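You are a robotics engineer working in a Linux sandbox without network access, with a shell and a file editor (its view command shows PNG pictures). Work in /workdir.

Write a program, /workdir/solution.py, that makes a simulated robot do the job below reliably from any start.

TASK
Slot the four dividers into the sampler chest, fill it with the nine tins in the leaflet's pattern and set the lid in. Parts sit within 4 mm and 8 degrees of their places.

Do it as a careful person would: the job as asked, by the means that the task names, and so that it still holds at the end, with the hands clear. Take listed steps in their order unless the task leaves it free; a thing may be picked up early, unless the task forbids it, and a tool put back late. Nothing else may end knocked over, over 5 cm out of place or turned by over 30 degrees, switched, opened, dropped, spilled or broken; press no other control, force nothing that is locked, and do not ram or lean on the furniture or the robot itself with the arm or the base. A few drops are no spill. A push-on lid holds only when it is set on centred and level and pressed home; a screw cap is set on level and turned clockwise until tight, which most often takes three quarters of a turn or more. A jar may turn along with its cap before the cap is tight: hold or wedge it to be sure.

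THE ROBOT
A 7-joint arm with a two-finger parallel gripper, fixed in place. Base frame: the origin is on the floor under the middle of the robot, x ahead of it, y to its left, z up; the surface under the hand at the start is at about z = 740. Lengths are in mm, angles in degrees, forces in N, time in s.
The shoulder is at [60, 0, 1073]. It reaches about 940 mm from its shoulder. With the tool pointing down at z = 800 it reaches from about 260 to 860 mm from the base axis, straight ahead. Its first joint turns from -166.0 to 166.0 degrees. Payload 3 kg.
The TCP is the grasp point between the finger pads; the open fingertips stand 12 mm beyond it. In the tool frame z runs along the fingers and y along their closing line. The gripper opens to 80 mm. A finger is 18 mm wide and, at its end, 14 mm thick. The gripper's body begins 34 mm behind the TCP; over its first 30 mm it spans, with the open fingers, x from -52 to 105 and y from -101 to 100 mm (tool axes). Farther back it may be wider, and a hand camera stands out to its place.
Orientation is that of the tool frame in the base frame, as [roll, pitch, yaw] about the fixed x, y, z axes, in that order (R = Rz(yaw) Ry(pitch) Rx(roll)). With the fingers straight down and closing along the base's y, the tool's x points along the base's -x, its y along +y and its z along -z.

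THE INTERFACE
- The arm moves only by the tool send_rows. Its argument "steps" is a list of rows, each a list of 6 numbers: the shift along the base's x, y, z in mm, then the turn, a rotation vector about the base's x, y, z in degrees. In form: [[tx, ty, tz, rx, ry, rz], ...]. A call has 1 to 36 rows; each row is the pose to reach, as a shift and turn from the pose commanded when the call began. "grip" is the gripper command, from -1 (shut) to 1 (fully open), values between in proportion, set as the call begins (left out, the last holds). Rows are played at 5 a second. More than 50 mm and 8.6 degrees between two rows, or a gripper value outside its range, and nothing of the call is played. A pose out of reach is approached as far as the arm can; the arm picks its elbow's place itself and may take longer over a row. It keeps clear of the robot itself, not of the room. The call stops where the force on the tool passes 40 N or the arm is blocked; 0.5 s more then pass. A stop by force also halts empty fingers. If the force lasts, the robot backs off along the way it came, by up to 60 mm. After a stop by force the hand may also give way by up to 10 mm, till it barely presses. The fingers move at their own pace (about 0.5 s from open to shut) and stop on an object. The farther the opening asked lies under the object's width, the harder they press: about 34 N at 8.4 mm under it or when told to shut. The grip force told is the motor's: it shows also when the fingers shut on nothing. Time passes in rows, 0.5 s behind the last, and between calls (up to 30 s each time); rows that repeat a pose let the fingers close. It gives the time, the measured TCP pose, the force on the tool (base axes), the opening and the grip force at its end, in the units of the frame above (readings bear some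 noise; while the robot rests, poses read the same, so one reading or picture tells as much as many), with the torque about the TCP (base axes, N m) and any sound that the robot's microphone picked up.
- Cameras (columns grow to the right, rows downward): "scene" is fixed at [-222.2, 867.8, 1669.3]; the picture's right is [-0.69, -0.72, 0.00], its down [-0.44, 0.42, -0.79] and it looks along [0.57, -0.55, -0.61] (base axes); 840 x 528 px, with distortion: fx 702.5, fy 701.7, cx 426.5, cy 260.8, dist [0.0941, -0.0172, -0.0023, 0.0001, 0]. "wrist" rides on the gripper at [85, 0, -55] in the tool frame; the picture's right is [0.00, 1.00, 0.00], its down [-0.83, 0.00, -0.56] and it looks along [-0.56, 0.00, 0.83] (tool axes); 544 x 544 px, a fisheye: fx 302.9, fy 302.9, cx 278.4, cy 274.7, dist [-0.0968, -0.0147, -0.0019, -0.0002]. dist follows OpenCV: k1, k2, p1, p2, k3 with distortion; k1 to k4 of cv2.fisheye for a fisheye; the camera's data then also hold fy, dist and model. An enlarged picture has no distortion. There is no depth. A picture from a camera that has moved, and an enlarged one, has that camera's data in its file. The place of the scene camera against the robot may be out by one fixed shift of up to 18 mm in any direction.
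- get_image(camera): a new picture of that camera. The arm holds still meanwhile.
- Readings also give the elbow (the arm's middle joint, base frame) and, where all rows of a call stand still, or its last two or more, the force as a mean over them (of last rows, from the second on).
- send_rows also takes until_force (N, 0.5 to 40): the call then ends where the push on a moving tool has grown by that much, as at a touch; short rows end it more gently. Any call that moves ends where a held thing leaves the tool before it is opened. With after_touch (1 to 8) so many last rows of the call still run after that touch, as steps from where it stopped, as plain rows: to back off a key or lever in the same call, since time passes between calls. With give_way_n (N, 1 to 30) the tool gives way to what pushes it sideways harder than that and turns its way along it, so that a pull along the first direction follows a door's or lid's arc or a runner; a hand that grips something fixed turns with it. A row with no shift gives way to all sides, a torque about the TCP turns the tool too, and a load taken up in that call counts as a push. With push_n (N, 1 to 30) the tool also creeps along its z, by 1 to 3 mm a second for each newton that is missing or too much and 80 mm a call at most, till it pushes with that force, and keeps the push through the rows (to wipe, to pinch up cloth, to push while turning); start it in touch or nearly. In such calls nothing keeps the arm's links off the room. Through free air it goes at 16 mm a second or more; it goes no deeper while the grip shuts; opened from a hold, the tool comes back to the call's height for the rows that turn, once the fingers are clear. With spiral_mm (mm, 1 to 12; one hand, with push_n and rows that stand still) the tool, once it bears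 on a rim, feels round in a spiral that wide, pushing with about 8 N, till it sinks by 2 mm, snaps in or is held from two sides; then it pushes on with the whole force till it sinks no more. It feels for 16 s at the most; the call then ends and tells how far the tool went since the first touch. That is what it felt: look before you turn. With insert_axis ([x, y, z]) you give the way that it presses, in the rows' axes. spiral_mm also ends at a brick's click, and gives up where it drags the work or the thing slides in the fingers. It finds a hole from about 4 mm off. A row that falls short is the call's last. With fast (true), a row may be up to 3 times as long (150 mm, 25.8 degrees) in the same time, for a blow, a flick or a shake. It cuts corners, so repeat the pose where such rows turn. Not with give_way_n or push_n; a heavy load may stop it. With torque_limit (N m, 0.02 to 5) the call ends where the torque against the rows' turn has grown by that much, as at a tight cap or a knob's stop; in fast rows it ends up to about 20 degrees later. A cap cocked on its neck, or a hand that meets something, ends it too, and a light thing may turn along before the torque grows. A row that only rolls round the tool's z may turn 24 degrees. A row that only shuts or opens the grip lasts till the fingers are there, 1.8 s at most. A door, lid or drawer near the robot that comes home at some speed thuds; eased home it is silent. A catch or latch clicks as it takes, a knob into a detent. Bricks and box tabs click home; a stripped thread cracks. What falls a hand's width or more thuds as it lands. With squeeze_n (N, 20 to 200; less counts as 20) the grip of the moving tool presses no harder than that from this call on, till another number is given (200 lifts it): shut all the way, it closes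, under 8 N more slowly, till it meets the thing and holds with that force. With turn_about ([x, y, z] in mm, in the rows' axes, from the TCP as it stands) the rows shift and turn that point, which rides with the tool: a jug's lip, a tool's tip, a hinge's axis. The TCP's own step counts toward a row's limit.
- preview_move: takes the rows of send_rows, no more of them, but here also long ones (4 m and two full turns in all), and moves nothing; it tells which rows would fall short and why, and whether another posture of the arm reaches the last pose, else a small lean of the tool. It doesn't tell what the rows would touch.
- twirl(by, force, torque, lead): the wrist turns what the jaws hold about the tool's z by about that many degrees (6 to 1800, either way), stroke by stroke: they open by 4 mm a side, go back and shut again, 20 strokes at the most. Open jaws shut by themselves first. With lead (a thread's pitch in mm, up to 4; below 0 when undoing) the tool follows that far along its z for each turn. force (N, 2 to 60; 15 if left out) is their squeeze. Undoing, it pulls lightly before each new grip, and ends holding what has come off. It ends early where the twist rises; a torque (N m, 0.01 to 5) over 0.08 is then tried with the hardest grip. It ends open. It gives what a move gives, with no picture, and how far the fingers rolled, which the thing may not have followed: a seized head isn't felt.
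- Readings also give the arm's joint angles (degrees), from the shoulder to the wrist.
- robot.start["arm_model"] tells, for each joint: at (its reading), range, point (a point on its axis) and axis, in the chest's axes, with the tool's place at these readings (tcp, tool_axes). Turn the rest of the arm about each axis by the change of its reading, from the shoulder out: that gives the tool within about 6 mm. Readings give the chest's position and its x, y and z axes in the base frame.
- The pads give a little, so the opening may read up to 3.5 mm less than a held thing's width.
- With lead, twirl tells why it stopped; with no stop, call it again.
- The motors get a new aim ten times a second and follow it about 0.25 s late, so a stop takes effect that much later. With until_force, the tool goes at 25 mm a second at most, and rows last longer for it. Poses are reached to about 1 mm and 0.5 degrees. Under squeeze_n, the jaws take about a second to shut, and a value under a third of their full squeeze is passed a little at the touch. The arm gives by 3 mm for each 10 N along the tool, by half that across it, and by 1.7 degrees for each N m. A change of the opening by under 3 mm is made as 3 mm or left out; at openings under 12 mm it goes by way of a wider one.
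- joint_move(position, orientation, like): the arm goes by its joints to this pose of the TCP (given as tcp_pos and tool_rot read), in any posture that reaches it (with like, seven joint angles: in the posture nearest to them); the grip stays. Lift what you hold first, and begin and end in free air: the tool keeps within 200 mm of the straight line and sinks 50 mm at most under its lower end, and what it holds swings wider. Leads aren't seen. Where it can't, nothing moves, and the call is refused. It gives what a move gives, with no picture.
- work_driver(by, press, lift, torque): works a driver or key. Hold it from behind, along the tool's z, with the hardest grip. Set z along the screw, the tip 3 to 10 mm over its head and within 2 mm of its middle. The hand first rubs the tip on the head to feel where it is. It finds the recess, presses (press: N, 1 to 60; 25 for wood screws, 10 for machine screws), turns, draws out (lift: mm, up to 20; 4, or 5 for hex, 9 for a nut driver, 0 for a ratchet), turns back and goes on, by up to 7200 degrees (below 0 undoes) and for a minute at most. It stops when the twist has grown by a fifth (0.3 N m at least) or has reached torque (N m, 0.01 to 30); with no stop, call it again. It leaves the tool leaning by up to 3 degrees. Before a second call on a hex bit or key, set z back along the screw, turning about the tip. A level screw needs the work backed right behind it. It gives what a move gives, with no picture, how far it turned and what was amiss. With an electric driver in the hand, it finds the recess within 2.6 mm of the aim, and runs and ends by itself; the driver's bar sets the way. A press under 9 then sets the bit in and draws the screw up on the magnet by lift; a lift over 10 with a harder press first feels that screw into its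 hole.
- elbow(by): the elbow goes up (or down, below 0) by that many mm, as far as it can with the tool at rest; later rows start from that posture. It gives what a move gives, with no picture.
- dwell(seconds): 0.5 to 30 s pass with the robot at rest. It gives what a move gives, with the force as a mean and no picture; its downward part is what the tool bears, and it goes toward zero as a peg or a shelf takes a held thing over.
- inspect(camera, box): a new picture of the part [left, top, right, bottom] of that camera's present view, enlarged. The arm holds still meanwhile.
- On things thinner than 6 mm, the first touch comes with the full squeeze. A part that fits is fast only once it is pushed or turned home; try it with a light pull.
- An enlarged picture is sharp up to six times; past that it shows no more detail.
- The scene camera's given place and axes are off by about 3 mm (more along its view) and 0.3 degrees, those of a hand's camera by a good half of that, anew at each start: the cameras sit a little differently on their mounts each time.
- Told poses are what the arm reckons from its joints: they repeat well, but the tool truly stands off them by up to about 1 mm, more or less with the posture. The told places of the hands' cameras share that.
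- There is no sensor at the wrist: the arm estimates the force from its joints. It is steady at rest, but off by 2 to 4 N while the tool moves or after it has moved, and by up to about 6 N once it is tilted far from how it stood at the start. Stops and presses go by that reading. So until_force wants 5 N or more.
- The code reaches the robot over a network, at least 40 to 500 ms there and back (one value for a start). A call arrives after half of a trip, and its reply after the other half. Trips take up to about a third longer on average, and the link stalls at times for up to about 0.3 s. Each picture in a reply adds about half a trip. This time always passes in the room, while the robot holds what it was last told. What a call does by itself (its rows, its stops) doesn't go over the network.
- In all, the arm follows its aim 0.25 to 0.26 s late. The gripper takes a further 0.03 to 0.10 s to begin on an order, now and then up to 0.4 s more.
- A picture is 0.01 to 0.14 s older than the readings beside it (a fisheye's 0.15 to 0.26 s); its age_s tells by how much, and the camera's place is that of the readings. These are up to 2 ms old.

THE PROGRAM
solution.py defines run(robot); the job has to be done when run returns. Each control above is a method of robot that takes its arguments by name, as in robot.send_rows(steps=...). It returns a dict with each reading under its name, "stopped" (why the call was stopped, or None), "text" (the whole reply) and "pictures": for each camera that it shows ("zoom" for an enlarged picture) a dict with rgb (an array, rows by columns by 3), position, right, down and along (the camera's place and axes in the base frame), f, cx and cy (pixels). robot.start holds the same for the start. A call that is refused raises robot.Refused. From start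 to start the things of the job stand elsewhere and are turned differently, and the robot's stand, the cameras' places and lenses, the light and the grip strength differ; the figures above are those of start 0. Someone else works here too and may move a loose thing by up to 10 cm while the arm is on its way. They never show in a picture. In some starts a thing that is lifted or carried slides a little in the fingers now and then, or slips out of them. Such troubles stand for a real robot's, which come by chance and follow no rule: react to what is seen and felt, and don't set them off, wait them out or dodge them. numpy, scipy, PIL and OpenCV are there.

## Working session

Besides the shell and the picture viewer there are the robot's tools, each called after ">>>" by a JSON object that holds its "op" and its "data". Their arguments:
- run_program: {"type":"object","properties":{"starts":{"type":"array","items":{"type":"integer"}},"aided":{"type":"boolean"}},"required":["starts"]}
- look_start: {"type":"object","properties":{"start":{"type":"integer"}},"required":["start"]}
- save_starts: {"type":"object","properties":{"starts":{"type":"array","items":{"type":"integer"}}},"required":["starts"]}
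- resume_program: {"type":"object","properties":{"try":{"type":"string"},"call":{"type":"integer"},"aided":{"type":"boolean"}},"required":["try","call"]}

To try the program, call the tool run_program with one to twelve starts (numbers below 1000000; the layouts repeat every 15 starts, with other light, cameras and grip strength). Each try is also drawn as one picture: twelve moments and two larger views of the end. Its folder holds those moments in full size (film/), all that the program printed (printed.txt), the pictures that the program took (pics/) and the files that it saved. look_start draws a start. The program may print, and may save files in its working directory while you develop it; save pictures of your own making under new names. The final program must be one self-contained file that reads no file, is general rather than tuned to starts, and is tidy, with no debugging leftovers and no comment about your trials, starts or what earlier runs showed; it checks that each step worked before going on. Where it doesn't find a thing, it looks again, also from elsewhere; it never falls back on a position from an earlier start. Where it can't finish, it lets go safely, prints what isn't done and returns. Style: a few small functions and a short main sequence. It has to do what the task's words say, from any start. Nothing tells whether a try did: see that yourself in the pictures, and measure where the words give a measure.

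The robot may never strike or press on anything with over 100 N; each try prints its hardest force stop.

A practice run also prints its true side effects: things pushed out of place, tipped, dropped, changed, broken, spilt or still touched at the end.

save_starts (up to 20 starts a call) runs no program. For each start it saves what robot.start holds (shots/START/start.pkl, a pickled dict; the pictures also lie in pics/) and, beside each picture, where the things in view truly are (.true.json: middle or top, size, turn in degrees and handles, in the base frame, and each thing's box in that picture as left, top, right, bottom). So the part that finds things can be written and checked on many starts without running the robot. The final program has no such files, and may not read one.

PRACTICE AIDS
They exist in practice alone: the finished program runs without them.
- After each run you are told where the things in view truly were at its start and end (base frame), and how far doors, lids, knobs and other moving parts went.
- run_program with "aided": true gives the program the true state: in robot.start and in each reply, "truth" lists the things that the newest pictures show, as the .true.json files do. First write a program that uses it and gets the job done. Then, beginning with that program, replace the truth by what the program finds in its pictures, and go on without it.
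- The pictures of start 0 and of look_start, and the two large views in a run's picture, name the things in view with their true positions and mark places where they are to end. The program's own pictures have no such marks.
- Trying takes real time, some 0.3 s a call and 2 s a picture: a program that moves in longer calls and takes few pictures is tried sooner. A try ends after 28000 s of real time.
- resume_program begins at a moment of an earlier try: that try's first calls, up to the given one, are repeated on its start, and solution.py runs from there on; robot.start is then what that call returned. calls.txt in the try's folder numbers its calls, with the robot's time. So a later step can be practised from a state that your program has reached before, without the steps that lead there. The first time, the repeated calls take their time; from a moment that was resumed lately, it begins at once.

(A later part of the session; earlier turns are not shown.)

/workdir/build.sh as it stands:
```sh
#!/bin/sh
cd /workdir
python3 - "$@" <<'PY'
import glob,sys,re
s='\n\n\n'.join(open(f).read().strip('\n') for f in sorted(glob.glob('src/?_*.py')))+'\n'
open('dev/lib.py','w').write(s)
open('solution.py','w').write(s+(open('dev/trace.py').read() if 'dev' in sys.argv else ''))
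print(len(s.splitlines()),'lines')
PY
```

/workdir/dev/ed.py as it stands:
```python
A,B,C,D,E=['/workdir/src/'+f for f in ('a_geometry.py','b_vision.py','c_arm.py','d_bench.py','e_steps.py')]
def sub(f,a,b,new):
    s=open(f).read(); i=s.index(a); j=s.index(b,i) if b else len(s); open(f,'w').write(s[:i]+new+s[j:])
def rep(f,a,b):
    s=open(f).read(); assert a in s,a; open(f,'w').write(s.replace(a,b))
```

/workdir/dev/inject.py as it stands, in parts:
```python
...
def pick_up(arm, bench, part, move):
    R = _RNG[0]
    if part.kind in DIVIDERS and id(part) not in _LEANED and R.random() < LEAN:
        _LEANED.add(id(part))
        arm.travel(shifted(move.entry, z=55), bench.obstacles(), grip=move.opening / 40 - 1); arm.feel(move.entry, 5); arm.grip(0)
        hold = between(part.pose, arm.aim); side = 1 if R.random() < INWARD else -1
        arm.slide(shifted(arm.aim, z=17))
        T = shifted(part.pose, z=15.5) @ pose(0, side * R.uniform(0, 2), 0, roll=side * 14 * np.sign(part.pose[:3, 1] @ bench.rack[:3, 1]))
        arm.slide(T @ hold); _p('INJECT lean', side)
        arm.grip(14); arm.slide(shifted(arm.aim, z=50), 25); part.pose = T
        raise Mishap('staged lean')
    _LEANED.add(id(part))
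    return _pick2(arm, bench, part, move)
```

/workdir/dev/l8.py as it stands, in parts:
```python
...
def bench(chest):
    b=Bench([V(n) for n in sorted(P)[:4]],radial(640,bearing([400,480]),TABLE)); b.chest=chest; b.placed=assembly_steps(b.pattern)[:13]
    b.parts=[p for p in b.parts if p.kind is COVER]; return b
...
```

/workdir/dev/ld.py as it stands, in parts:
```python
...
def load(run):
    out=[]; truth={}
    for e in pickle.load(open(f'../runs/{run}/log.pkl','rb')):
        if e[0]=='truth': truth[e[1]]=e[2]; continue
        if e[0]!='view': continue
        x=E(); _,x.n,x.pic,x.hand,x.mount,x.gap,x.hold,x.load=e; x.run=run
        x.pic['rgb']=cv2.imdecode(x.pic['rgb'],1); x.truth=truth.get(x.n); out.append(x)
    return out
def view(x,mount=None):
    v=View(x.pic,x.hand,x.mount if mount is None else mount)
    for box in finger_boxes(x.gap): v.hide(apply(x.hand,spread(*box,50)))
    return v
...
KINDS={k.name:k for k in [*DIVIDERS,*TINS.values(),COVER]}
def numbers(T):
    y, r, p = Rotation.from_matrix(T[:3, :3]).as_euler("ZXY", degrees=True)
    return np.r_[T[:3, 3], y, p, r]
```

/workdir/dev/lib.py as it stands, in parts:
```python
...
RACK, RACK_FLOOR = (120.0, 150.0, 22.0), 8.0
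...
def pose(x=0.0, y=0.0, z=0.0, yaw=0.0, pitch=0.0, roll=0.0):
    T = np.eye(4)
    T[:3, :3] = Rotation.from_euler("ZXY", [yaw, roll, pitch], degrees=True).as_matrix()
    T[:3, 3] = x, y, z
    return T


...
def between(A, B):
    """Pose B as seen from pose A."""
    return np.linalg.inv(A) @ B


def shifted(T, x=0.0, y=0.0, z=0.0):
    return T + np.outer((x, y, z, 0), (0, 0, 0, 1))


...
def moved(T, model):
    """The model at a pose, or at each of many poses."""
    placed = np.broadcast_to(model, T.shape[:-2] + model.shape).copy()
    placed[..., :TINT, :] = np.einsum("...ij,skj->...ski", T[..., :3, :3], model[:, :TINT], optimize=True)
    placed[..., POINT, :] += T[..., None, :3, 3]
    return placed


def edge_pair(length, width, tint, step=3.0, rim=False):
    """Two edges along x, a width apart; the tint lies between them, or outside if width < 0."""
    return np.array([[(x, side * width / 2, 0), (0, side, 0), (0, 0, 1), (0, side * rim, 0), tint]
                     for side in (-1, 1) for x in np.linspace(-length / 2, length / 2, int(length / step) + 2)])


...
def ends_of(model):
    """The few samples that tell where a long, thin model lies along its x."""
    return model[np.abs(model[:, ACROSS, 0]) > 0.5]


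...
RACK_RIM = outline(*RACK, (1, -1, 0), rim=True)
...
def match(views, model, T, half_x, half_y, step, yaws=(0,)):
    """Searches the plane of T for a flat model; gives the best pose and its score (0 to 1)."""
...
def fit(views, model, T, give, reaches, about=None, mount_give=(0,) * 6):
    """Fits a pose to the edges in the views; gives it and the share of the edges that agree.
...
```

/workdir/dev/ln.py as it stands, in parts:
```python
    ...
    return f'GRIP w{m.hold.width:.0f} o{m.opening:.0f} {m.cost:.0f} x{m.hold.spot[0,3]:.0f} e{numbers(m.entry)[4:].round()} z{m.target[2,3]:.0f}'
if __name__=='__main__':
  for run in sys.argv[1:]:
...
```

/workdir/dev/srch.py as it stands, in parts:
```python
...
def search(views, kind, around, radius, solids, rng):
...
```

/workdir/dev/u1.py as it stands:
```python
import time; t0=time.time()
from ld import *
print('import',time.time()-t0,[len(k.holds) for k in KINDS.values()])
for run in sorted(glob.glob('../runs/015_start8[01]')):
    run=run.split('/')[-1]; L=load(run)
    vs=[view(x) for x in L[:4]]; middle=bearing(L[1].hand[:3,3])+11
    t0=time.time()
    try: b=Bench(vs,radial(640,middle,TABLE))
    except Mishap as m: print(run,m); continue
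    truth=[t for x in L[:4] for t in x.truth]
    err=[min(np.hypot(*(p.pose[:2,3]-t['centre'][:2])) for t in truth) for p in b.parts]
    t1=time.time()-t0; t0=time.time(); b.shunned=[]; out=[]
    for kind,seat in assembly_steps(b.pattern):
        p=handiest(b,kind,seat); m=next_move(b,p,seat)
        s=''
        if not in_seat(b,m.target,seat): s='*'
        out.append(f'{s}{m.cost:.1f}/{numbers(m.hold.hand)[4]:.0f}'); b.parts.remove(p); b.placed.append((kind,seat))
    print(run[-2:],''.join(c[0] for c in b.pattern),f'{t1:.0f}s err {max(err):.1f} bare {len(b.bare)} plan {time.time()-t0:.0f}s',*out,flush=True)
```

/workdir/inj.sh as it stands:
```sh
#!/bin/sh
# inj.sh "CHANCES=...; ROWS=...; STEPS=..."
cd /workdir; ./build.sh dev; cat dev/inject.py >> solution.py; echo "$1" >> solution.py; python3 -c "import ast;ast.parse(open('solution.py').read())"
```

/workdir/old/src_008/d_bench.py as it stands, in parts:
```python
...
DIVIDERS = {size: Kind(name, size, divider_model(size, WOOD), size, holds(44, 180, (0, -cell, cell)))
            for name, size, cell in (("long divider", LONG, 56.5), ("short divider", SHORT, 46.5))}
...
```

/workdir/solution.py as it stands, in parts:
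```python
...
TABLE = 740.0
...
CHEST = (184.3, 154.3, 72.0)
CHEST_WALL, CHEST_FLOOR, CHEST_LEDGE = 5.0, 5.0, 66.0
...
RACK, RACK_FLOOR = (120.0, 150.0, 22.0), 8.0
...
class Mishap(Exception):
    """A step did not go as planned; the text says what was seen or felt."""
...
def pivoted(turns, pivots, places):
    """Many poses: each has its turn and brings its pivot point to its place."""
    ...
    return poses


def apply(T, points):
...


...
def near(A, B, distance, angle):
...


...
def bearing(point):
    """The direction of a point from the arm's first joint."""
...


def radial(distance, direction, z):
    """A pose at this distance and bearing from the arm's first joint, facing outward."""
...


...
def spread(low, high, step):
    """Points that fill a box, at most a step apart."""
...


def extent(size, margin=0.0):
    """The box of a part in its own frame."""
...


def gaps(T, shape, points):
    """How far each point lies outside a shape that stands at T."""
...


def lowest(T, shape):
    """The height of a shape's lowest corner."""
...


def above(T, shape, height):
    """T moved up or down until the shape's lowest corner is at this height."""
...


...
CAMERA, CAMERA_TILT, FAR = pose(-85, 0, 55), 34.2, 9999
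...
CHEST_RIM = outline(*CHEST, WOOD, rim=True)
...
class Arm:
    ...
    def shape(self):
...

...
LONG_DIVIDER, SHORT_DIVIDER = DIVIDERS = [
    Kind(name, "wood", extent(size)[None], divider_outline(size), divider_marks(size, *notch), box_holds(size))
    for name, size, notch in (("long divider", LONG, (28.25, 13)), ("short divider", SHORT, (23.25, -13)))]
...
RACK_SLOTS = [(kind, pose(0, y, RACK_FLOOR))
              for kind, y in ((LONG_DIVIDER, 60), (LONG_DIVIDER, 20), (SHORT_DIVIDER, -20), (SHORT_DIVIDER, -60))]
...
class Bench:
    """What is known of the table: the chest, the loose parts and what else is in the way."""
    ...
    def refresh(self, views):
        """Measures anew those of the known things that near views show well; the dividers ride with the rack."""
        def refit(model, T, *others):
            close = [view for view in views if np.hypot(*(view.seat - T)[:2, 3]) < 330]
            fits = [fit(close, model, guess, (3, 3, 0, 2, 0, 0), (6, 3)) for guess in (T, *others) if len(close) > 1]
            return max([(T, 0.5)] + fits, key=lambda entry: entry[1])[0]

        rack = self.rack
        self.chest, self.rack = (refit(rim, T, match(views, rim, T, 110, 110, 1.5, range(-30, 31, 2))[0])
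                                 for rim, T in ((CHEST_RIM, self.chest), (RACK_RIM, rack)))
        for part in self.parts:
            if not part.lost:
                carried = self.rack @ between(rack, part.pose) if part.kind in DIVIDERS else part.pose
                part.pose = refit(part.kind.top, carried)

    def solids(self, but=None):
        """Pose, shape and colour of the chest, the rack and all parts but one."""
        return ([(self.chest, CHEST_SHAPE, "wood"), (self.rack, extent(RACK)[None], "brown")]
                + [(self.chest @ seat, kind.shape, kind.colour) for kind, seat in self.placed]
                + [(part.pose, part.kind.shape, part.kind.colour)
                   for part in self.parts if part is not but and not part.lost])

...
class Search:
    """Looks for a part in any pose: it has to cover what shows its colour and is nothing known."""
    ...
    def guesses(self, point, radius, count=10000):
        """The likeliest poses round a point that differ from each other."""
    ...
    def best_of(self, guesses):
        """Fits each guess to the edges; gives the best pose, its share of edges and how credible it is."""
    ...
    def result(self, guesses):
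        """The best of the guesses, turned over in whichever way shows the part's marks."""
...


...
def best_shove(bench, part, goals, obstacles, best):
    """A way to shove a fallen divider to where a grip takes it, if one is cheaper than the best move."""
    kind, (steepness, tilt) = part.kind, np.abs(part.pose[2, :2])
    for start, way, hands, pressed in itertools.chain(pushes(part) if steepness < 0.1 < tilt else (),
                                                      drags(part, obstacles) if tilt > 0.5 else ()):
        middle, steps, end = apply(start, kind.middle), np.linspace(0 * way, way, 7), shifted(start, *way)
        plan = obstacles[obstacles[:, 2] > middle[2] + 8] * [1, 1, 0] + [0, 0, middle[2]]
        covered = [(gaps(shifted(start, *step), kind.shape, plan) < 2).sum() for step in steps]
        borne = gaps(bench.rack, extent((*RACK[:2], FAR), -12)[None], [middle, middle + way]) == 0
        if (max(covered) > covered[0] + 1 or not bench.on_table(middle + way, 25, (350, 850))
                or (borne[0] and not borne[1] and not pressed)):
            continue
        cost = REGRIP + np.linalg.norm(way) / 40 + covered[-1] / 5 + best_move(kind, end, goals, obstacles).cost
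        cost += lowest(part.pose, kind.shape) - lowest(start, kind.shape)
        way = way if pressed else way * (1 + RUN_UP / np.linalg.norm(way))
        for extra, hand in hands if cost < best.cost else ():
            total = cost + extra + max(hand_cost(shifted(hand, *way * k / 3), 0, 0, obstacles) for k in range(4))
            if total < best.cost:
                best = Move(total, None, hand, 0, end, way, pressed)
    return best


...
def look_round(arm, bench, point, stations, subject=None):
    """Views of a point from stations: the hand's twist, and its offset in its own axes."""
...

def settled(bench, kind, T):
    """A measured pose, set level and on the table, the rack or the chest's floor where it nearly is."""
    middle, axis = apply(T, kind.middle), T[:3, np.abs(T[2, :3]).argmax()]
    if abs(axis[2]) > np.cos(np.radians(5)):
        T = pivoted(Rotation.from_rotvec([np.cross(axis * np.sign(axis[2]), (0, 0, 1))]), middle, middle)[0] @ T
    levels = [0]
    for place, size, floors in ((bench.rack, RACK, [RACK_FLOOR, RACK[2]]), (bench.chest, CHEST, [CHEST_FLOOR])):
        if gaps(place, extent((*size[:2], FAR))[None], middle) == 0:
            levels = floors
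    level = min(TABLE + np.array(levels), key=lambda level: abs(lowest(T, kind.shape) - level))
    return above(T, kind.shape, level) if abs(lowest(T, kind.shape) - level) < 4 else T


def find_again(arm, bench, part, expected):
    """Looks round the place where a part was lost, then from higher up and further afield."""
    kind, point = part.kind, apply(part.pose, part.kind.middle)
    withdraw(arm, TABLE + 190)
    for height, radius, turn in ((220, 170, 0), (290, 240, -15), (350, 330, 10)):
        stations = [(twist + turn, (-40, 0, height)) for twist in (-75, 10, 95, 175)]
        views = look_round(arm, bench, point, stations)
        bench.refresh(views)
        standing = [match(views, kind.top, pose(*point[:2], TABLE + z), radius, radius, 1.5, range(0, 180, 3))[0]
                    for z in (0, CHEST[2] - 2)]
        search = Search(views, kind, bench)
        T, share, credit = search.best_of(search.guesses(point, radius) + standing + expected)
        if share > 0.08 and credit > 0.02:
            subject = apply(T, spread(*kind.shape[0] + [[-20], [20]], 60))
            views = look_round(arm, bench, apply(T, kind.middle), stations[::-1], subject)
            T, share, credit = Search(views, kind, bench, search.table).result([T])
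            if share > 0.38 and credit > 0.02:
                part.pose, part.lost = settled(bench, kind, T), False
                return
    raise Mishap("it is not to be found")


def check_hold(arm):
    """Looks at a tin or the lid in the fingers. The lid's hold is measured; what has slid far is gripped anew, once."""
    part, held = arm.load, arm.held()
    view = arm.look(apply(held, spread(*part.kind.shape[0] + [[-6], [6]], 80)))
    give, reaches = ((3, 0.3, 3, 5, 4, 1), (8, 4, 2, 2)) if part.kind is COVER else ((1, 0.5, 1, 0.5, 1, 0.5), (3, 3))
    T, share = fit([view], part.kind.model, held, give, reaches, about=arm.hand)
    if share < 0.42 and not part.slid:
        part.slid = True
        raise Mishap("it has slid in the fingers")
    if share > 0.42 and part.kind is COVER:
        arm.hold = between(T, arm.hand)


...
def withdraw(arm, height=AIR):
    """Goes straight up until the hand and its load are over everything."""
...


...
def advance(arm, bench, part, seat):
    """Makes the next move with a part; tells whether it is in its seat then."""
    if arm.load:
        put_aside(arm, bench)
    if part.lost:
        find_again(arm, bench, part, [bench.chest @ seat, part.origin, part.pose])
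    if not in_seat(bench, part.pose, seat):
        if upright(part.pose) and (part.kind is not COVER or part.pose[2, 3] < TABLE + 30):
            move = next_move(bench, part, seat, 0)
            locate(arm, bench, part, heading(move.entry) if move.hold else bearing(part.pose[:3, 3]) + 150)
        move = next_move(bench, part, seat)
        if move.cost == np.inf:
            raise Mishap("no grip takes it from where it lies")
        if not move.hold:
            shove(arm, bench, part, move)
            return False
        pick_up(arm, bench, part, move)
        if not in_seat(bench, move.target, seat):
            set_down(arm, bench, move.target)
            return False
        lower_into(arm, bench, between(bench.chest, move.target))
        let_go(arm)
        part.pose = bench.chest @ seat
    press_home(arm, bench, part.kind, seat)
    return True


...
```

View /tmp/a.png

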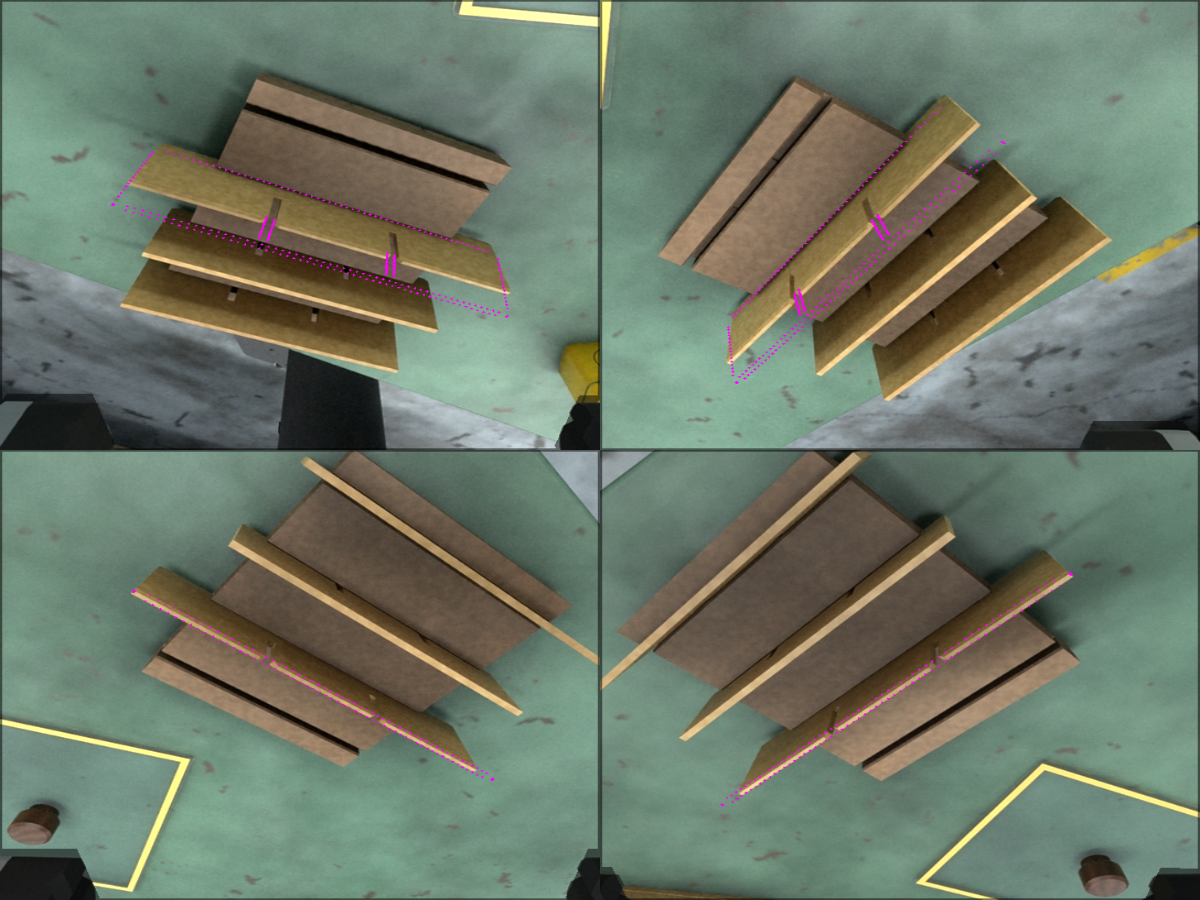

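```bash
cd /workdir; python3 - <<'E'
import glob,re,numpy as np
rows=[]
for f in sorted(glob.glob('runs/02[1289]*/trace.txt')):
    L=open(f).read().split('\n')
    for i,l in enumerate(L[:-8]):
        if 'get_image' in l and L[i+1].startswith('    match') :
            blk=[]
            for x in L[i+1:i+8]:
                if not x.startswith(('    match','    fit')): break
                blk.append(x)
            k=''.join(x[4] for x in blk)
            if k.startswith('mffmff') and i>60:
                g=lambda x:(np.array(re.search(r'\[(.*)\]',x)[1].split(),float),float(x.split()[-1]))
                (m,ms),(a,sa),(b,sb)=g(blk[3]),g(blk[4]),g(blk[5]); rows.append((ms,sa,sb,np.hypot(*(a-b)[:2])))
                if max(sa,sb)<.5 or np.hypot(*(a-b)[:2])>3: print(f[5:18],ms,sa,sb,a[[0,1,3]],b[[0,1,3]])
r=np.array(rows); print(len(r),np.percentile(r,[0,5,25,50,100],axis=0).round(2))
E
```

```text
021_start135/ 0.35 0.49 0.49 [517.62 430.87 -91.3 ] [517.72 430.87 -91.31]
021_start135/ 0.33 0.36 0.1 [516.26 430.58 -91.79] [522.18 434.56 -83.76]
021_start135/ 0.13 0.04 0.0 [516.32 430.57 -91.09] [ 558.59  410.05 -107.38]
021_start138/ 0.25 0.01 0.01 [136.63 593.31 -15.31] [146.   583.07 -17.38]
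021_start143/ 0.38 0.46 0.36 [139.79 672.87 -35.34] [175.25 647.69 -36.17]
021_start143/ 0.32 0.34 0.24 [139.73 672.77 -35.64] [174.84 644.32 -38.33]
022_start107/ 0.29 0.4 0.33 [ 66.99 644.42 -43.1 ] [ 66.4  643.79 -42.98]
022_start107/ 0.24 0.35 0.25 [ 66.03 645.7  -42.78] [ 78.35 656.3  -42.82]
022_start129/ 0.38 0.52 0.48 [ 70.22 553.47 -46.11] [104.44 585.55 -46.89]
022_start129/ 0.4 0.5 0.43 [ 71.32 554.12 -46.11] [ 76.41 559.07 -46.13]
022_start129/ 0.29 0.59 0.58 [ 71.42 553.85 -46.24] [ 74.44 555.6  -46.2 ]
022_start145/ 0.36 0.48 0.49 [163.17 637.52 -14.41] [163.21 637.56 -14.41]
022_start145/ 0.38 0.62 0.67 [166.01 637.7  -14.65] [171.61 638.84 -15.22]
022_start147/ 0.23 0.56 0.27 [198.45 529.81 -28.82] [209.42 524.16 -28.73]
022_start147/ 0.18 0.37 0.24 [199.07 529.86 -28.83] [214.33 523.55 -31.1 ]
028_start155/ 0.37 0.47 0.47 [164.95 515.82 -33.16] [164.91 515.83 -33.15]
028_start155/ 0.18 0.0 0.21 [167.23 516.89 -33.22] [230.94 525.53 -34.56]
028_start155/ 0.2 0.03 0.26 [169.66 519.18 -32.95] [232.48 528.05 -34.88]
028_start155/ 0.16 0.01 0.18 [167.87 516.47 -33.34] [191.17 467.54 -36.21]
028_start155/ 0.13 0.01 0.07 [168.69 515.94 -33.31] [228.96 529.67 -18.98]
028_start155/ 0.17 0.0 0.17 [168.41 516.12 -33.37] [197.45 475.32 -36.11]
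028_start155/ 0.17 0.01 0.17 [167.15 514.32 -32.86] [201.2  480.19 -36.28]
028_start155/ 0.14 0.04 0.18 [167.01 515.61 -33.89] [207.88 486.83 -36.81]
028_start155/ 0.09 0.02 0.03 [168.14 517.25 -32.87] [171.12 462.18 -37.12]
028_start155/ 0.14 0.01 0.09 [167.01 517.04 -33.58] [203.37 499.4  -36.44]
028_start155/ 0.06 0.0 0.03 [167.71 516.58 -33.18] [224.36 523.55 -51.21]
028_start155/ 0.06 0.0 0.03 [167.7  516.59 -33.23] [226.53 523.42 -51.27]
028_start155/ 0.08 0.01 0.05 [167.48 517.2  -33.16] [227.57 531.59 -48.97]
028_start163/ 0.25 0.57 0.48 [459.41 139.46  90.01] [368.5  267.04  53.47]
028_start163/ 0.3 0.0 0.03 [459.41 139.46  90.01] [368.42 271.17  54.  ]
028_start178/ 0.37 0.78 0.87 [459.77 135.69  89.63] [369.21 265.14  52.28]
028_start178/ 0.39 0.75 0.76 [459.58 135.77  89.25] [368.96 264.93  51.96]
028_start178/ 0.4 0.84 0.83 [459.53 135.87  89.19] [369.2  265.26  51.7 ]
029_start155/ 0.42 0.44 0.43 [164.77 516.16 -33.14] [164.71 516.2  -33.13]
029_start157/ 0.36 0.43 0.43 [192.96 590.31 -17.49] [192.93 590.33 -17.47]
029_start157/ 0.11 0.01 0.1 [194.45 590.75 -17.36] [187.04 626.69 -16.94]
029_start157/ 0.11 0.0 0.05 [194.06 590.47 -17.29] [166.39 678.6  -27.12]
029_start157/ 0.11 0.0 0.12 [194.22 590.42 -17.34] [145.3  689.25 -26.87]
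029_start158/ 0.38 0.46 0.46 [139.88 672.23 -35.2 ] [139.96 672.18 -35.19]
029_start159/ 0.36 0.46 0.47 [ 71.8  554.17 -46.71] [ 71.85 554.17 -46.71]
029_start160/ 0.36 0.43 0.45 [164.11 638.35 -14.65] [164.2  638.59 -14.63]
029_start161/ 0.36 0.38 0.32 [117.96 698.88 -43.9 ] [120.92 701.94 -43.88]
103 [[6.0000e-02 0.0000e+00 0.0000e+00 0.0000e+00]
 [1.1000e-01 0.0000e+00 3.0000e-02 4.0000e-02]
 [3.2000e-01 4.4000e-01 4.0000e-01 9.0000e-02]
 [4.0000e-01 6.0000e-01 5.8000e-01 2.7000e-01]
 [5.7000e-01 9.4000e-01 9.0000e-01 1.6008e+02]]
```

```bash
cd /workdir/dev; cat > rk.py <<'E'
from ld import *
def cases(run):
    raw=pickle.load(open(f'../runs/{run}/log.pkl','rb')); lost=[e for e in raw if e[0]=='lost']
    if not lost: return
    L=load(run)
    for e in lost[:3]:
        if 'divider' not in e[2]: continue
        xs=[x for x in L if x.n>e[1]][:4]; st=pickle.loads(e[6])
        tr=[t for x in xs for t in (x.truth or []) if t['name']=='divider stand']
        if len(xs)==4 and tr: yield e,xs,st,tr[-1]
SLOT=lambda y:moved(pose(0,y,RACK[2]),edge_pair(110,-4.3,(1,0,0)))
if __name__=='__main__':
  R=np.random.default_rng(0); res=[]
  for run in sys.argv[1:]:
    for d in sorted(glob.glob('../runs/'+run)):
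      for e,xs,st,tr in cases(d.split('/')[-1]):
        rack=st[1]; vs=[view(x) for x in xs]; true=np.array(tr['centre'][:2])
        if np.hypot(*(true-rack[:2,3]))>30: continue
        tops=[moved(between(rack,T),KINDS[n].top) for n,T in st[3] if 'divider' in n]
        close=[v for v in vs if np.hypot(*(v.seat-rack)[:2,3])<330]
        if len(close)<2: continue
        row=[]
        for off in (0,1):
            a=R.uniform(0,6.28); g=shifted(rack,*off*R.uniform(20,90)*np.array([np.cos(a),np.sin(a)]))@pose(yaw=off*R.normal()*5)
            for mode in range(2):
                model=np.concatenate([RACK_RIM]+tops*mode)
                G=[g,match(vs,RACK_RIM,g,110,110,1.5,range(-30,31,2))[0]]
                if mode and tops:
                    M=np.concatenate(tops); T=match(vs,M,g,110,110,1.5,range(-30,31,2))[0]; G+=[T,match(vs,ends_of(M),T,25,1,1)[0]]
                F=[fit(close,model,T,(3,3,0,2,0,0),(6,3)) for T in G]; T,s=max(F,key=lambda f:f[1])
                row+=[np.hypot(*(T[:2,3]-true)),s]
        print(d[8:],len(tops),np.array(row),flush=True); res.append(row)
E
(timeout 560 python3 rk.py '019*' '029*' > /tmp/l1.txt & timeout 560 python3 rk.py '022*' '023*' '028*' > /tmp/l2.txt; wait); cat /tmp/l1.txt /tmp/l2.txt
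```

```text
019_start107 3 [0.43 0.38 0.34 0.67 0.34 0.37 0.34 0.67]
019_start107 3 [0.42 0.63 1.34 0.83 0.37 0.63 1.4  0.83]
019_start107 3 [1.05 0.6  1.07 0.76 0.9  0.6  1.05 0.75]
019_start126 3 [0.34 0.58 0.12 0.77 0.36 0.58 0.17 0.76]
019_start126 3 [1.1  0.89 0.84 0.94 0.97 0.86 0.35 0.93]
019_start127 3 [1.   0.52 0.57 0.8  1.05 0.59 0.66 0.81]
019_start128 3 [1.17 0.43 1.14 0.66 1.24 0.43 1.16 0.65]
019_start128 1 [0.83 0.71 0.9  0.64 0.88 0.71 0.86 0.64]
019_start128 1 [0.95 0.65 0.87 0.68 0.92 0.65 0.81 0.68]
019_start129 1 [0.08 0.44 0.13 0.54 0.06 0.44 0.13 0.54]
019_start129 1 [4.29 0.93 4.29 0.93 5.88 0.91 5.88 0.91]
019_start129 0 [0.21 0.73 0.21 0.73 0.22 0.74 0.22 0.74]
019_start130 1 [1.21 0.75 1.39 0.84 1.19 0.75 1.37 0.84]
019_start132 3 [1.17 0.48 1.15 0.79 1.16 0.48 1.18 0.79]
019_start77 3 [1.64 0.42 1.82 0.59 1.55 0.42 1.82 0.6 ]
019_start77 2 [0.42 0.46 1.14 0.58 0.47 0.45 1.15 0.58]
019_start77 2 [0.47 0.73 0.45 0.78 0.6  0.72 0.34 0.79]
029_start155 3 [0.28 0.44 0.41 0.78 0.37 0.43 0.45 0.78]
029_start155 2 [0.35 0.56 2.06 0.71 0.39 0.56 1.99 0.64]
029_start155 1 [0.79 0.7  3.76 0.61 0.79 0.7  3.74 0.61]
029_start157 3 [0.31 0.43 0.71 0.75 0.34 0.42 0.71 0.75]
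029_start158 3 [0.19 0.46 0.34 0.73 0.17 0.46 0.35 0.72]
029_start158 2 [0.59 0.57 2.87 0.7  0.62 0.57 2.78 0.71]
029_start158 1 [0.63 0.64 5.93 0.7  0.65 0.64 5.93 0.7 ]
029_start159 3 [0.87 0.47 0.77 0.83 0.85 0.47 0.76 0.83]
029_start159 2 [0.36 0.63 0.12 0.86 0.15 0.61 0.21 0.83]
029_start159 1 [ 1.51  0.71  1.54  0.62  1.34  0.67 37.4   0.62]
029_start160 3 [1.27 0.45 1.14 0.71 1.26 0.45 1.16 0.71]
029_start160 2 [0.12 0.51 1.92 0.58 0.1  0.51 1.91 0.58]
029_start160 1 [ 0.26  0.63 36.04  0.52  0.27  0.61  2.9   0.54]
029_start161 3 [0.12 0.38 0.29 0.68 4.39 0.3  0.28 0.69]
029_start161 2 [0.67 0.59 1.68 0.73 0.67 0.58 1.69 0.74]
029_start161 1 [1.06 0.73 3.48 0.57 0.68 0.71 3.45 0.57]
022_start107 3 [0.59 0.4  0.58 0.69 0.67 0.41 0.58 0.69]
022_start107 2 [0.78 0.64 0.99 0.68 0.79 0.63 0.98 0.68]
022_start107 2 [1.02 0.69 1.33 0.85 1.06 0.68 1.34 0.85]
022_start126 3 [0.45 0.56 0.34 0.76 0.47 0.55 0.34 0.76]
022_start126 3 [0.66 0.59 0.53 0.75 0.58 0.59 0.54 0.75]
022_start126 3 [0.55 0.65 0.74 0.8  0.44 0.65 0.66 0.8 ]
022_start127 3 [1.04 0.63 1.09 0.61 1.39 0.63 1.09 0.6 ]
022_start127 3 [0.76 0.64 0.64 0.78 1.07 0.63 0.65 0.78]
022_start127 3 [0.91 0.62 0.78 0.75 1.01 0.59 0.33 0.74]
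022_start129 1 [ 0.94  0.52  0.25  0.6  45.97  0.5   0.27  0.59]
022_start129 1 [2.05 0.54 0.49 0.56 7.49 0.43 0.49 0.57]
022_start145 3 [0.55 0.48 0.6  0.76 0.6  0.48 0.6  0.76]
022_start145 2 [0.45 0.54 1.54 0.64 0.54 0.53 1.61 0.63]
022_start147 3 [0.73 0.75 1.72 0.88 2.55 0.76 1.58 0.87]
022_start148 1 [1.52 0.61 1.34 0.67 1.63 0.62 1.43 0.65]
022_start148 1 [0.61 0.61 0.34 0.71 0.79 0.57 0.31 0.72]
022_start148 1 [0.67 0.61 0.62 0.71 0.49 0.58 0.66 0.71]
023_start148 1 [0.88 0.61 0.84 0.71 1.34 0.62 1.24 0.73]
023_start148 0 [0.88 0.73 0.88 0.73 0.71 0.76 0.71 0.76]
023_start148 0 [1.06 0.87 1.06 0.87 1.1  0.86 1.1  0.86]
023_start149 3 [2.35 0.79 2.43 0.89 2.58 0.8  2.57 0.9 ]
023_start149 3 [ 2.53  0.88  2.45  0.91 17.65  0.52  2.58  0.91]
023_start150 3 [0.9  0.48 0.79 0.5  0.91 0.47 0.74 0.5 ]
023_start152 2 [2.98 0.52 2.76 0.66 3.49 0.43 2.67 0.67]
023_start152 2 [3.33 0.58 3.28 0.65 3.21 0.59 2.98 0.65]
023_start152 2 [4.22 0.62 3.15 0.66 4.27 0.65 3.1  0.66]
028_start155 3 [0.18 0.47 0.41 0.6  0.19 0.47 0.4  0.6 ]
```

```bash
cd /workdir; PYTHONPATH=dev python3 - <<'E'
from ed import *
sub(D,'        def refit(','        for part in self.parts:\n            if not part.lost','''        def refit(model, T, least, *others):
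            close = [view for view in views if np.hypot(*(view.seat - T)[:2, 3]) < 330]
            fits = [fit(close, model, guess, (3, 3, 0, 2, 0, 0), (6, 3)) for guess in (T, *others) if len(close) > 1]
            return max([(T, least)] + fits, key=lambda entry: entry[1] + 0.06 * near(entry[0], T, 15, 10))[0]

        rack = self.rack
        self.chest, self.rack = (refit(rim, T, 0.3, match(views, rim, T, 110, 110, 1.5, range(-30, 31, 2))[0])
                                 for rim, T in ((CHEST_RIM, self.chest), (RACK_RIM, rack)))
''')
rep(D,"refit(part.kind.top, carried)","refit(part.kind.top, carried, 0.5)")
rep(D,'''    def solids(self, but=None):''','''    def over_rack(self, points, margin=0):
        return gaps(self.rack, extent((*RACK[:2], FAR), margin)[None], points) == 0

    def solids(self, but=None):''')
rep(E,"borne = gaps(bench.rack, extent((*RACK[:2], FAR), -12)[None], [middle, middle + way]) == 0","borne = bench.over_rack([middle, middle + way], -12)")
sub(E,'def settled(','def check_hold(','''def settled(bench, kind, T):
    """A measured pose, set level and on the table, the rack or the chest's floor where it nearly is.

    A divider that sits askew in a slot counts as upright: gripped askew, it would lift the rack with it.
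    """
    middle, axis, levels = apply(T, kind.middle), T[:3, np.abs(T[2, :3]).argmax()], [0]
    if bench.over_rack(middle):
        levels = [RACK_FLOOR, RACK[2]]
    elif gaps(bench.chest, extent((*CHEST[:2], FAR))[None], middle) == 0:
        levels = [CHEST_FLOOR]
    level = min(TABLE + np.array(levels), key=lambda level: abs(lowest(T, kind.shape) - level))
    if abs(axis[2]) > np.cos(np.radians(12 if level == TABLE + RACK_FLOOR else 5)):
        T = pivoted(Rotation.from_rotvec([np.cross(axis * np.sign(axis[2]), (0, 0, 1))]), middle, middle)[0] @ T
    return above(T, kind.shape, level) if abs(lowest(T, kind.shape) - level) < 4 else T


def likely_poses(bench, part, seat):
    """Where a lost part may well be: where it was left, in its seat, or back where it came from."""
    slots = [bench.rack @ T @ pose(roll=tilt) for _, T in RACK_SLOTS for tilt in (-4, 4)]
    return [part.pose, bench.chest @ seat] + (slots if part.kind in DIVIDERS else [part.origin])


def find_again(arm, bench, part, seat):
    """Looks round the place where a part was lost, then from higher up and further afield."""
    kind, point = part.kind, apply(part.pose, part.kind.middle)
    withdraw(arm, TABLE + 190)
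    for height, radius, turn in ((220, 170, 0), (290, 240, -15), (350, 330, 10)):
        stations = [(twist + turn, (-40, 0, height)) for twist in (-75, 10, 95, 175)]
        views = look_round(arm, bench, point, stations)
        bench.refresh(views)
        standing = [match(views, kind.top, pose(*point[:2], TABLE + z), radius, radius, 1.5, range(0, 180, 3))[0]
                    for z in (0, CHEST[2] - 2)]
        search = Search(views, kind, bench)
        T, share, credit = search.best_of(search.guesses(point, radius) + standing + likely_poses(bench, part, seat))
        if share > 0.08 and credit > 0.02:
            subject = apply(T, spread(*kind.shape[0] + [[-20], [20]], 60))
            views = look_round(arm, bench, apply(T, kind.middle), stations[::-1], subject)
            T, share, credit = Search(views, kind, bench, search.table).result([T])
            if share > 0.38 and credit > 0.02:
                part.pose, part.lost = settled(bench, kind, T), False
                return
    raise Mishap("it is not to be found")


''')
rep(E,"find_again(arm, bench, part, [bench.chest @ seat, part.origin, part.pose])","find_again(arm, bench, part, seat)")
E
sed -i 's/side \* R.uniform(0, 2), 0, roll/side * R.uniform(1.7, 4) * np.sign(part.pose[:3, 1] @ bench.rack[:3, 1]), 0, roll/; s/arm.grip(14); arm.slide/arm.grip(30); arm.slide/' dev/inject.py
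./build.sh; awk 'length>120' solution.py; (cd dev; python3 u1.py; python3 - <<'E'
from ld import *
L=load('021_start133'); b=Bench([view(x) for x in L[:4]],radial(640,bearing(L[1].hand[:3,3])+11,TABLE))
for T in (b.rack@RACK_SLOTS[0][1]@pose(roll=6), b.rack@RACK_SLOTS[0][1]@pose(z=14,roll=8), b.rack@RACK_SLOTS[0][1]@pose(z=52,roll=174), pose(500,100,742,roll=87)): print(numbers(settled(b,LONG_DIVIDER,T)))
b.refresh([view(x) for x in L[4:8]]); print(numbers(b.chest),numbers(b.rack),len(likely_poses(b,b.parts[0],pose())))
E
); ./inj.sh "CHANCES=dict(divider=0,tin=0,lid=0); ROWS=(3,22); STEPS=(0,1,2,3); LEAN=0.8; INWARD=0.8"
```

```text
1430 lines
import 0.8678288459777832 [1592, 1596, 2448, 2448, 2448, 220]
80 yrgryrgry 4s err 5.0 bare 3231 plan 1s 2.2/0 2.2/0 2.3/0 1.9/0 1.4/0 1.2/0 0.9/0 1.2/0 0.8/0 1.1/0 2.2/12 1.6/0 1.5/0 1.6/12
81 yrgryrgry 4s err 3.1 bare 2338 plan 3s 2.3/0 2.3/0 2.4/0 2.1/0 1.1/0 1.1/0 1.2/0 0.9/0 1.2/0 1.1/0 1.3/0 1.4/0 9.9/45 3.1/30
[ 28.44 682.86 748.   -44.66  -0.     0.01]
[ 30.35 684.79 762.21 -44.66  -0.     8.  ]
[  28.44  682.86  800.    135.34 -180.      0.01]
[500.   100.04 741.5   -0.     0.    90.  ]
[221.53 410.57 740.    61.88   0.     0.  ] [-11.83 642.11 740.   -44.66   0.     0.  ] 10
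1430 lines
```

>>> {"op": "run_program", "data": {"starts": [155,157,158,159,160,161], "aided": true}}

```text
start 155: the program ran to its end; ended at 364 s after 189 calls; force stops 0; side effects: none; picture: runs/030_start155/film.png
truly, at the start (base frame, mm): sampler chest middle [508.0, 407.0, 776.0], turned -154.0 degrees; long divider middle [176.0, 533.0, 774.0], turned -33.0 degrees; short divider middle [132.0, 466.0, 774.0], turned -33.0 degrees; long divider middle [197.0, 566.0, 774.0], turned -33.0 degrees; short divider middle [154.0, 499.0, 774.0], turned -33.0 degrees; sampler tin middle [629.0, 169.0, 769.0], turned 69.0 degrees; sampler tin middle [547.0, 207.0, 769.0], turned -55.0 degrees; sampler tin middle [779.0, 63.0, 769.0], turned 158.0 degrees; sampler tin middle [572.0, 30.0, 769.0], turned -145.0 degrees; sampler tin middle [793.0, 261.0, 769.0], turned -146.0 degrees; sampler tin middle [487.0, 80.0, 769.0], turned -47.0 degrees; sampler tin middle [326.0, 267.0, 769.0], turned -100.0 degrees; sampler tin middle [445.0, 234.0, 769.0], turned 3.0 degrees; sampler tin middle [655.0, 273.0, 769.0], turned 118.0 degrees; chest lid middle [401.0, 701.0, 755.0], turned 9.0 degrees
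truly, at the end (base frame, mm): sampler chest middle [507.0, 408.0, 776.0], turned -153.0 degrees; long divider middle [517.0, 387.0, 771.0], turned -153.0 degrees; short divider middle [533.0, 421.0, 771.0], turned -63.0 degrees; long divider middle [497.0, 429.0, 771.0], turned -154.0 degrees; short divider middle [481.0, 396.0, 771.0], turned -63.0 degrees; sampler tin middle [629.0, 169.0, 769.0], turned 69.0 degrees; sampler tin middle [547.0, 207.0, 769.0], turned -55.0 degrees; sampler tin middle [779.0, 63.0, 769.0], turned 158.0 degrees; sampler tin middle [572.0, 30.0, 769.0], turned -145.0 degrees; sampler tin middle [793.0, 261.0, 769.0], turned -146.0 degrees; sampler tin middle [487.0, 80.0, 769.0], turned -47.0 degrees; sampler tin middle [326.0, 267.0, 769.0], turned -100.0 degrees; sampler tin middle [445.0, 234.0, 769.0], turned 3.0 degrees; sampler tin middle [655.0, 273.0, 769.0], turned 118.0 degrees; chest lid middle [401.0, 701.0, 755.0], turned 9.0 degrees; leaflet middle [748.0, 573.0, 873.0], turned -46.0 degrees
long divider: staged lean
long divider: staged lean
short divider: staged lean
short divider: staged lean
The chest is assembled.

start 157: the program ran to its end; ended at 328 s after 163 calls; force stops 0; side effects: none; picture: runs/030_start157/film.png
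truly, at the start (base frame, mm): sampler chest middle [408.0, 466.0, 776.0], turned -42.0 degrees; long divider middle [199.0, 609.0, 774.0], turned -18.0 degrees; short divider middle [175.0, 533.0, 774.0], turned -18.0 degrees; long divider middle [211.0, 647.0, 774.0], turned -18.0 degrees; short divider middle [187.0, 571.0, 774.0], turned -18.0 degrees; sampler tin middle [551.0, 158.0, 769.0], turned -78.0 degrees; sampler tin middle [432.0, 273.0, 769.0], turned 93.0 degrees; sampler tin middle [652.0, 358.0, 769.0], turned 79.0 degrees; sampler tin middle [284.0, 390.0, 769.0], turned -90.0 degrees; sampler tin middle [607.0, 74.0, 769.0], turned 31.0 degrees; sampler tin middle [575.0, 415.0, 769.0], turned -57.0 degrees; sampler tin middle [637.0, 479.0, 769.0], turned -86.0 degrees; sampler tin middle [668.0, 217.0, 769.0], turned -57.0 degrees; sampler tin middle [537.0, 595.0, 769.0], turned 11.0 degrees; chest lid middle [365.0, 725.0, 755.0], turned -46.0 degrees; divider stand middle [193.0, 590.0, 751.0], turned -18.0 degrees
truly, at the end (base frame, mm): sampler chest middle [409.0, 468.0, 776.0], turned -41.0 degrees; long divider middle [394.0, 450.0, 771.0], turned -41.0 degrees; short divider middle [430.0, 449.0, 771.0], turned -132.0 degrees; long divider middle [425.0, 485.0, 771.0], turned -41.0 degrees; short divider middle [388.0, 486.0, 771.0], turned -131.0 degrees; sampler tin middle [551.0, 158.0, 769.0], turned -78.0 degrees; sampler tin middle [432.0, 273.0, 769.0], turned 93.0 degrees; sampler tin middle [652.0, 358.0, 769.0], turned 79.0 degrees; sampler tin middle [284.0, 390.0, 769.0], turned -90.0 degrees; sampler tin middle [607.0, 74.0, 769.0], turned 31.0 degrees; sampler tin middle [575.0, 415.0, 769.0], turned -57.0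 degrees; sampler tin middle [637.0, 479.0, 769.0], turned -86.0 degrees; sampler tin middle [668.0, 217.0, 769.0], turned -57.0 degrees; sampler tin middle [537.0, 595.0, 769.0], turned 11.0 degrees; chest lid middle [365.0, 725.0, 755.0], turned -46.0 degrees; divider stand middle [191.0, 582.0, 751.0], turned -18.0 degrees
long divider: staged lean
long divider: staged lean
short divider: staged lean
The chest is assembled.

start 158: the program ran to its end; ended at 327 s after 163 calls; force stops 0; side effects: none; picture: runs/030_start158/film.png
truly, at the start (base frame, mm): sampler chest middle [476.0, 570.0, 776.0], turned 177.0 degrees; long divider middle [151.0, 689.0, 774.0], turned -35.0 degrees; short divider middle [105.0, 623.0, 774.0], turned -35.0 degrees; long divider middle [174.0, 721.0, 774.0], turned -35.0 degrees; short divider middle [128.0, 656.0, 774.0], turned -35.0 degrees; sampler tin middle [282.0, 498.0, 769.0], turned 173.0 degrees; sampler tin middle [625.0, 413.0, 769.0], turned 137.0 degrees; sampler tin middle [531.0, 336.0, 769.0], turned 113.0 degrees; sampler tin middle [608.0, 283.0, 769.0], turned 129.0 degrees; sampler tin middle [676.0, 340.0, 769.0], turned 13.0 degrees; sampler tin middle [721.0, 417.0, 769.0], turned -85.0 degrees; sampler tin middle [602.0, 162.0, 769.0], turned 9.0 degrees; sampler tin middle [831.0, 310.0, 769.0], turned 168.0 degrees; sampler tin middle [431.0, 324.0, 769.0], turned 164.0 degrees; chest lid middle [307.0, 833.0, 755.0], turned 72.0 degrees
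truly, at the end (base frame, mm): sampler chest middle [476.0, 570.0, 776.0], turned 177.0 degrees; long divider middle [475.0, 547.0, 771.0], turned 177.0 degrees; short divider middle [504.0, 569.0, 771.0], turned -93.0 degrees; long divider middle [477.0, 594.0, 771.0], turned 177.0 degrees; short divider middle [447.0, 572.0, 771.0], turned -93.0 degrees; sampler tin middle [282.0, 498.0, 769.0], turned 173.0 degrees; sampler tin middle [625.0, 413.0, 769.0], turned 137.0 degrees; sampler tin middle [531.0, 336.0, 769.0], turned 113.0 degrees; sampler tin middle [608.0, 283.0, 769.0], turned 129.0 degrees; sampler tin middle [676.0, 340.0, 769.0], turned 13.0 degrees; sampler tin middle [721.0, 417.0, 769.0], turned -85.0 degrees; sampler tin middle [602.0, 162.0, 769.0], turned 9.0 degrees; sampler tin middle [831.0, 310.0, 769.0], turned 168.0 degrees; sampler tin middle [431.0, 324.0, 769.0], turned 164.0 degrees; chest lid middle [307.0, 833.0, 755.0], turned 72.0 degrees; leaflet middle [691.0, 745.0, 873.0], turned -47.0 degrees
long divider: staged lean
long divider: staged lean
short divider: staged lean
The chest is assembled.

start 159: the program ran to its end; ended at 396 s after 191 calls; force stops 0; side effects: none; picture: runs/030_start159/film.png
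truly, at the start (base frame, mm): sampler chest middle [322.0, 634.0, 776.0], turned 143.0 degrees; long divider middle [86.0, 568.0, 774.0], turned -47.0 degrees; short divider middle [28.0, 513.0, 774.0], turned -47.0 degrees; long divider middle [115.0, 596.0, 774.0], turned -47.0 degrees; short divider middle [57.0, 541.0, 774.0], turned -47.0 degrees; sampler tin middle [220.0, 513.0, 769.0], turned 30.0 degrees; sampler tin middle [444.0, 370.0, 769.0], turned -133.0 degrees; sampler tin middle [409.0, 482.0, 769.0], turned -103.0 degrees; sampler tin middle [598.0, 367.0, 769.0], turned 26.0 degrees; sampler tin middle [712.0, 283.0, 769.0], turned -129.0 degrees; sampler tin middle [526.0, 553.0, 769.0], turned -17.0 degrees; sampler tin middle [350.0, 378.0, 769.0], turned -57.0 degrees; sampler tin middle [599.0, 218.0, 769.0], turned 96.0 degrees; sampler tin middle [458.0, 199.0, 769.0], turned -112.0 degrees; chest lid middle [147.0, 839.0, 755.0], turned 37.0 degrees
truly, at the end (base frame, mm): sampler chest middle [321.0, 635.0, 776.0], turned 143.0 degrees; long divider middle [307.0, 616.0, 771.0], turned -37.0 degrees; short divider middle [344.0, 618.0, 771.0], turned -127.0 degrees; long divider middle [336.0, 654.0, 771.0], turned -37.0 degrees; short divider middle [299.0, 652.0, 771.0], turned -127.0 degrees; sampler tin middle [220.0, 513.0, 769.0], turned 30.0 degrees; sampler tin middle [444.0, 370.0, 769.0], turned -133.0 degrees; sampler tin middle [409.0, 482.0, 769.0], turned -103.0 degrees; sampler tin middle [598.0, 367.0, 769.0], turned 26.0 degrees; sampler tin middle [712.0, 283.0, 769.0], turned -129.0 degrees; sampler tin middle [526.0, 553.0, 769.0], turned -17.0 degrees; sampler tin middle [350.0, 378.0, 769.0], turned -57.0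 degrees; sampler tin middle [599.0, 218.0, 769.0], turned 96.0 degrees; sampler tin middle [458.0, 199.0, 769.0], turned -112.0 degrees; chest lid middle [147.0, 839.0, 755.0], turned 37.0 degrees; leaflet middle [584.0, 698.0, 873.0], turned -46.0 degrees
long divider: staged lean
long divider: staged lean
short divider: staged lean
short divider: staged lean
The chest is assembled.

start 160: the program ran to its end; ended at 312 s after 163 calls; force stops 0; side effects: none; picture: runs/030_start160/film.png
truly, at the start (base frame, mm): sampler chest middle [459.0, 534.0, 776.0], turned -132.0 degrees; long divider middle [168.0, 657.0, 774.0], turned -14.0 degrees; short divider middle [148.0, 580.0, 774.0], turned -14.0 degrees; long divider middle [178.0, 696.0, 774.0], turned -14.0 degrees; short divider middle [158.0, 618.0, 774.0], turned -14.0 degrees; sampler tin middle [599.0, 620.0, 769.0], turned -154.0 degrees; sampler tin middle [716.0, 368.0, 769.0], turned -87.0 degrees; sampler tin middle [781.0, 264.0, 769.0], turned 2.0 degrees; sampler tin middle [498.0, 277.0, 769.0], turned 87.0 degrees; sampler tin middle [357.0, 374.0, 769.0], turned 117.0 degrees; sampler tin middle [577.0, 214.0, 769.0], turned 134.0 degrees; sampler tin middle [611.0, 486.0, 769.0], turned 113.0 degrees; sampler tin middle [676.0, 138.0, 769.0], turned 152.0 degrees; sampler tin middle [428.0, 343.0, 769.0], turned -136.0 degrees; chest lid middle [360.0, 759.0, 755.0], turned -165.0 degrees; divider stand middle [163.0, 638.0, 751.0], turned -14.0 degrees
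truly, at the end (base frame, mm): sampler chest middle [460.0, 537.0, 776.0], turned -132.0 degrees; long divider middle [478.0, 521.0, 771.0], turned -132.0 degrees; short divider middle [479.0, 558.0, 771.0], turned -42.0 degrees; long divider middle [443.0, 552.0, 771.0], turned -132.0 degrees; short divider middle [442.0, 516.0, 771.0], turned -42.0 degrees; sampler tin middle [599.0, 620.0, 769.0], turned -154.0 degrees; sampler tin middle [498.0, 277.0, 769.0], turned 87.0 degrees; sampler tin middle [357.0, 374.0, 769.0], turned 117.0 degrees; sampler tin middle [577.0, 214.0, 769.0], turned 134.0 degrees; sampler tin middle [611.0, 486.0, 769.0], turned 113.0 degrees; sampler tin middle [676.0, 138.0, 769.0], turned 152.0 degrees; sampler tin middle [428.0, 343.0, 769.0], turned -136.0 degrees; chest lid middle [360.0, 759.0, 755.0], turned -165.0 degrees; leaflet middle [692.0, 763.0, 873.0], turned -45.0 degrees; divider stand middle [164.0, 644.0, 751.0], turned -14.0 degrees
long divider: staged lean
long divider: staged lean
short divider: staged lean
The chest is assembled.

start 161: the program ran to its end; ended at 434 s after 189 calls; force stops 0; side effects: none; picture: runs/030_start161/film.png
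truly, at the start (base frame, mm): sampler chest middle [372.0, 593.0, 776.0], turned -145.0 degrees; long divider middle [131.0, 713.0, 774.0], turned -44.0 degrees; short divider middle [76.0, 655.0, 774.0], turned -44.0 degrees; long divider middle [159.0, 742.0, 774.0], turned -44.0 degrees; short divider middle [103.0, 684.0, 774.0], turned -44.0 degrees; sampler tin middle [560.0, 611.0, 769.0], turned -45.0 degrees; sampler tin middle [335.0, 395.0, 769.0], turned -105.0 degrees; sampler tin middle [408.0, 312.0, 769.0], turned -5.0 degrees; sampler tin middle [692.0, 279.0, 769.0], turned 49.0 degrees; sampler tin middle [805.0, 274.0, 769.0], turned -143.0 degrees; sampler tin middle [461.0, 382.0, 769.0], turned 17.0 degrees; sampler tin middle [682.0, 421.0, 769.0], turned -29.0 degrees; sampler tin middle [511.0, 268.0, 769.0], turned 152.0 degrees; sampler tin middle [513.0, 510.0, 769.0], turned 180.0 degrees; chest lid middle [278.0, 794.0, 755.0], turned -51.0 degrees
truly, at the end (base frame, mm): sampler chest middle [372.0, 593.0, 776.0], turned -145.0 degrees; long divider middle [385.0, 574.0, 771.0], turned -145.0 degrees; short divider middle [395.0, 610.0, 771.0], turned -55.0 degrees; long divider middle [359.0, 613.0, 771.0], turned -145.0 degrees; short divider middle [348.0, 578.0, 771.0], turned -55.0 degrees; sampler tin middle [560.0, 611.0, 769.0], turned -45.0 degrees; sampler tin middle [335.0, 395.0, 769.0], turned -105.0 degrees; sampler tin middle [408.0, 312.0, 769.0], turned -5.0 degrees; sampler tin middle [692.0, 279.0, 769.0], turned 49.0 degrees; sampler tin middle [461.0, 382.0, 769.0], turned 17.0 degrees; sampler tin middle [511.0, 268.0, 769.0], turned 152.0 degrees; sampler tin middle [513.0, 510.0, 769.0], turned 180.0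 degrees; chest lid middle [278.0, 794.0, 755.0], turned -51.0 degrees; leaflet middle [530.0, 839.0, 873.0], turned -44.0 degrees; divider stand middle [119.0, 701.0, 751.0], turned -44.0 degrees
long divider: staged lean
long divider: staged lean
short divider: staged lean
short divider: staged lean
The chest is assembled.
```

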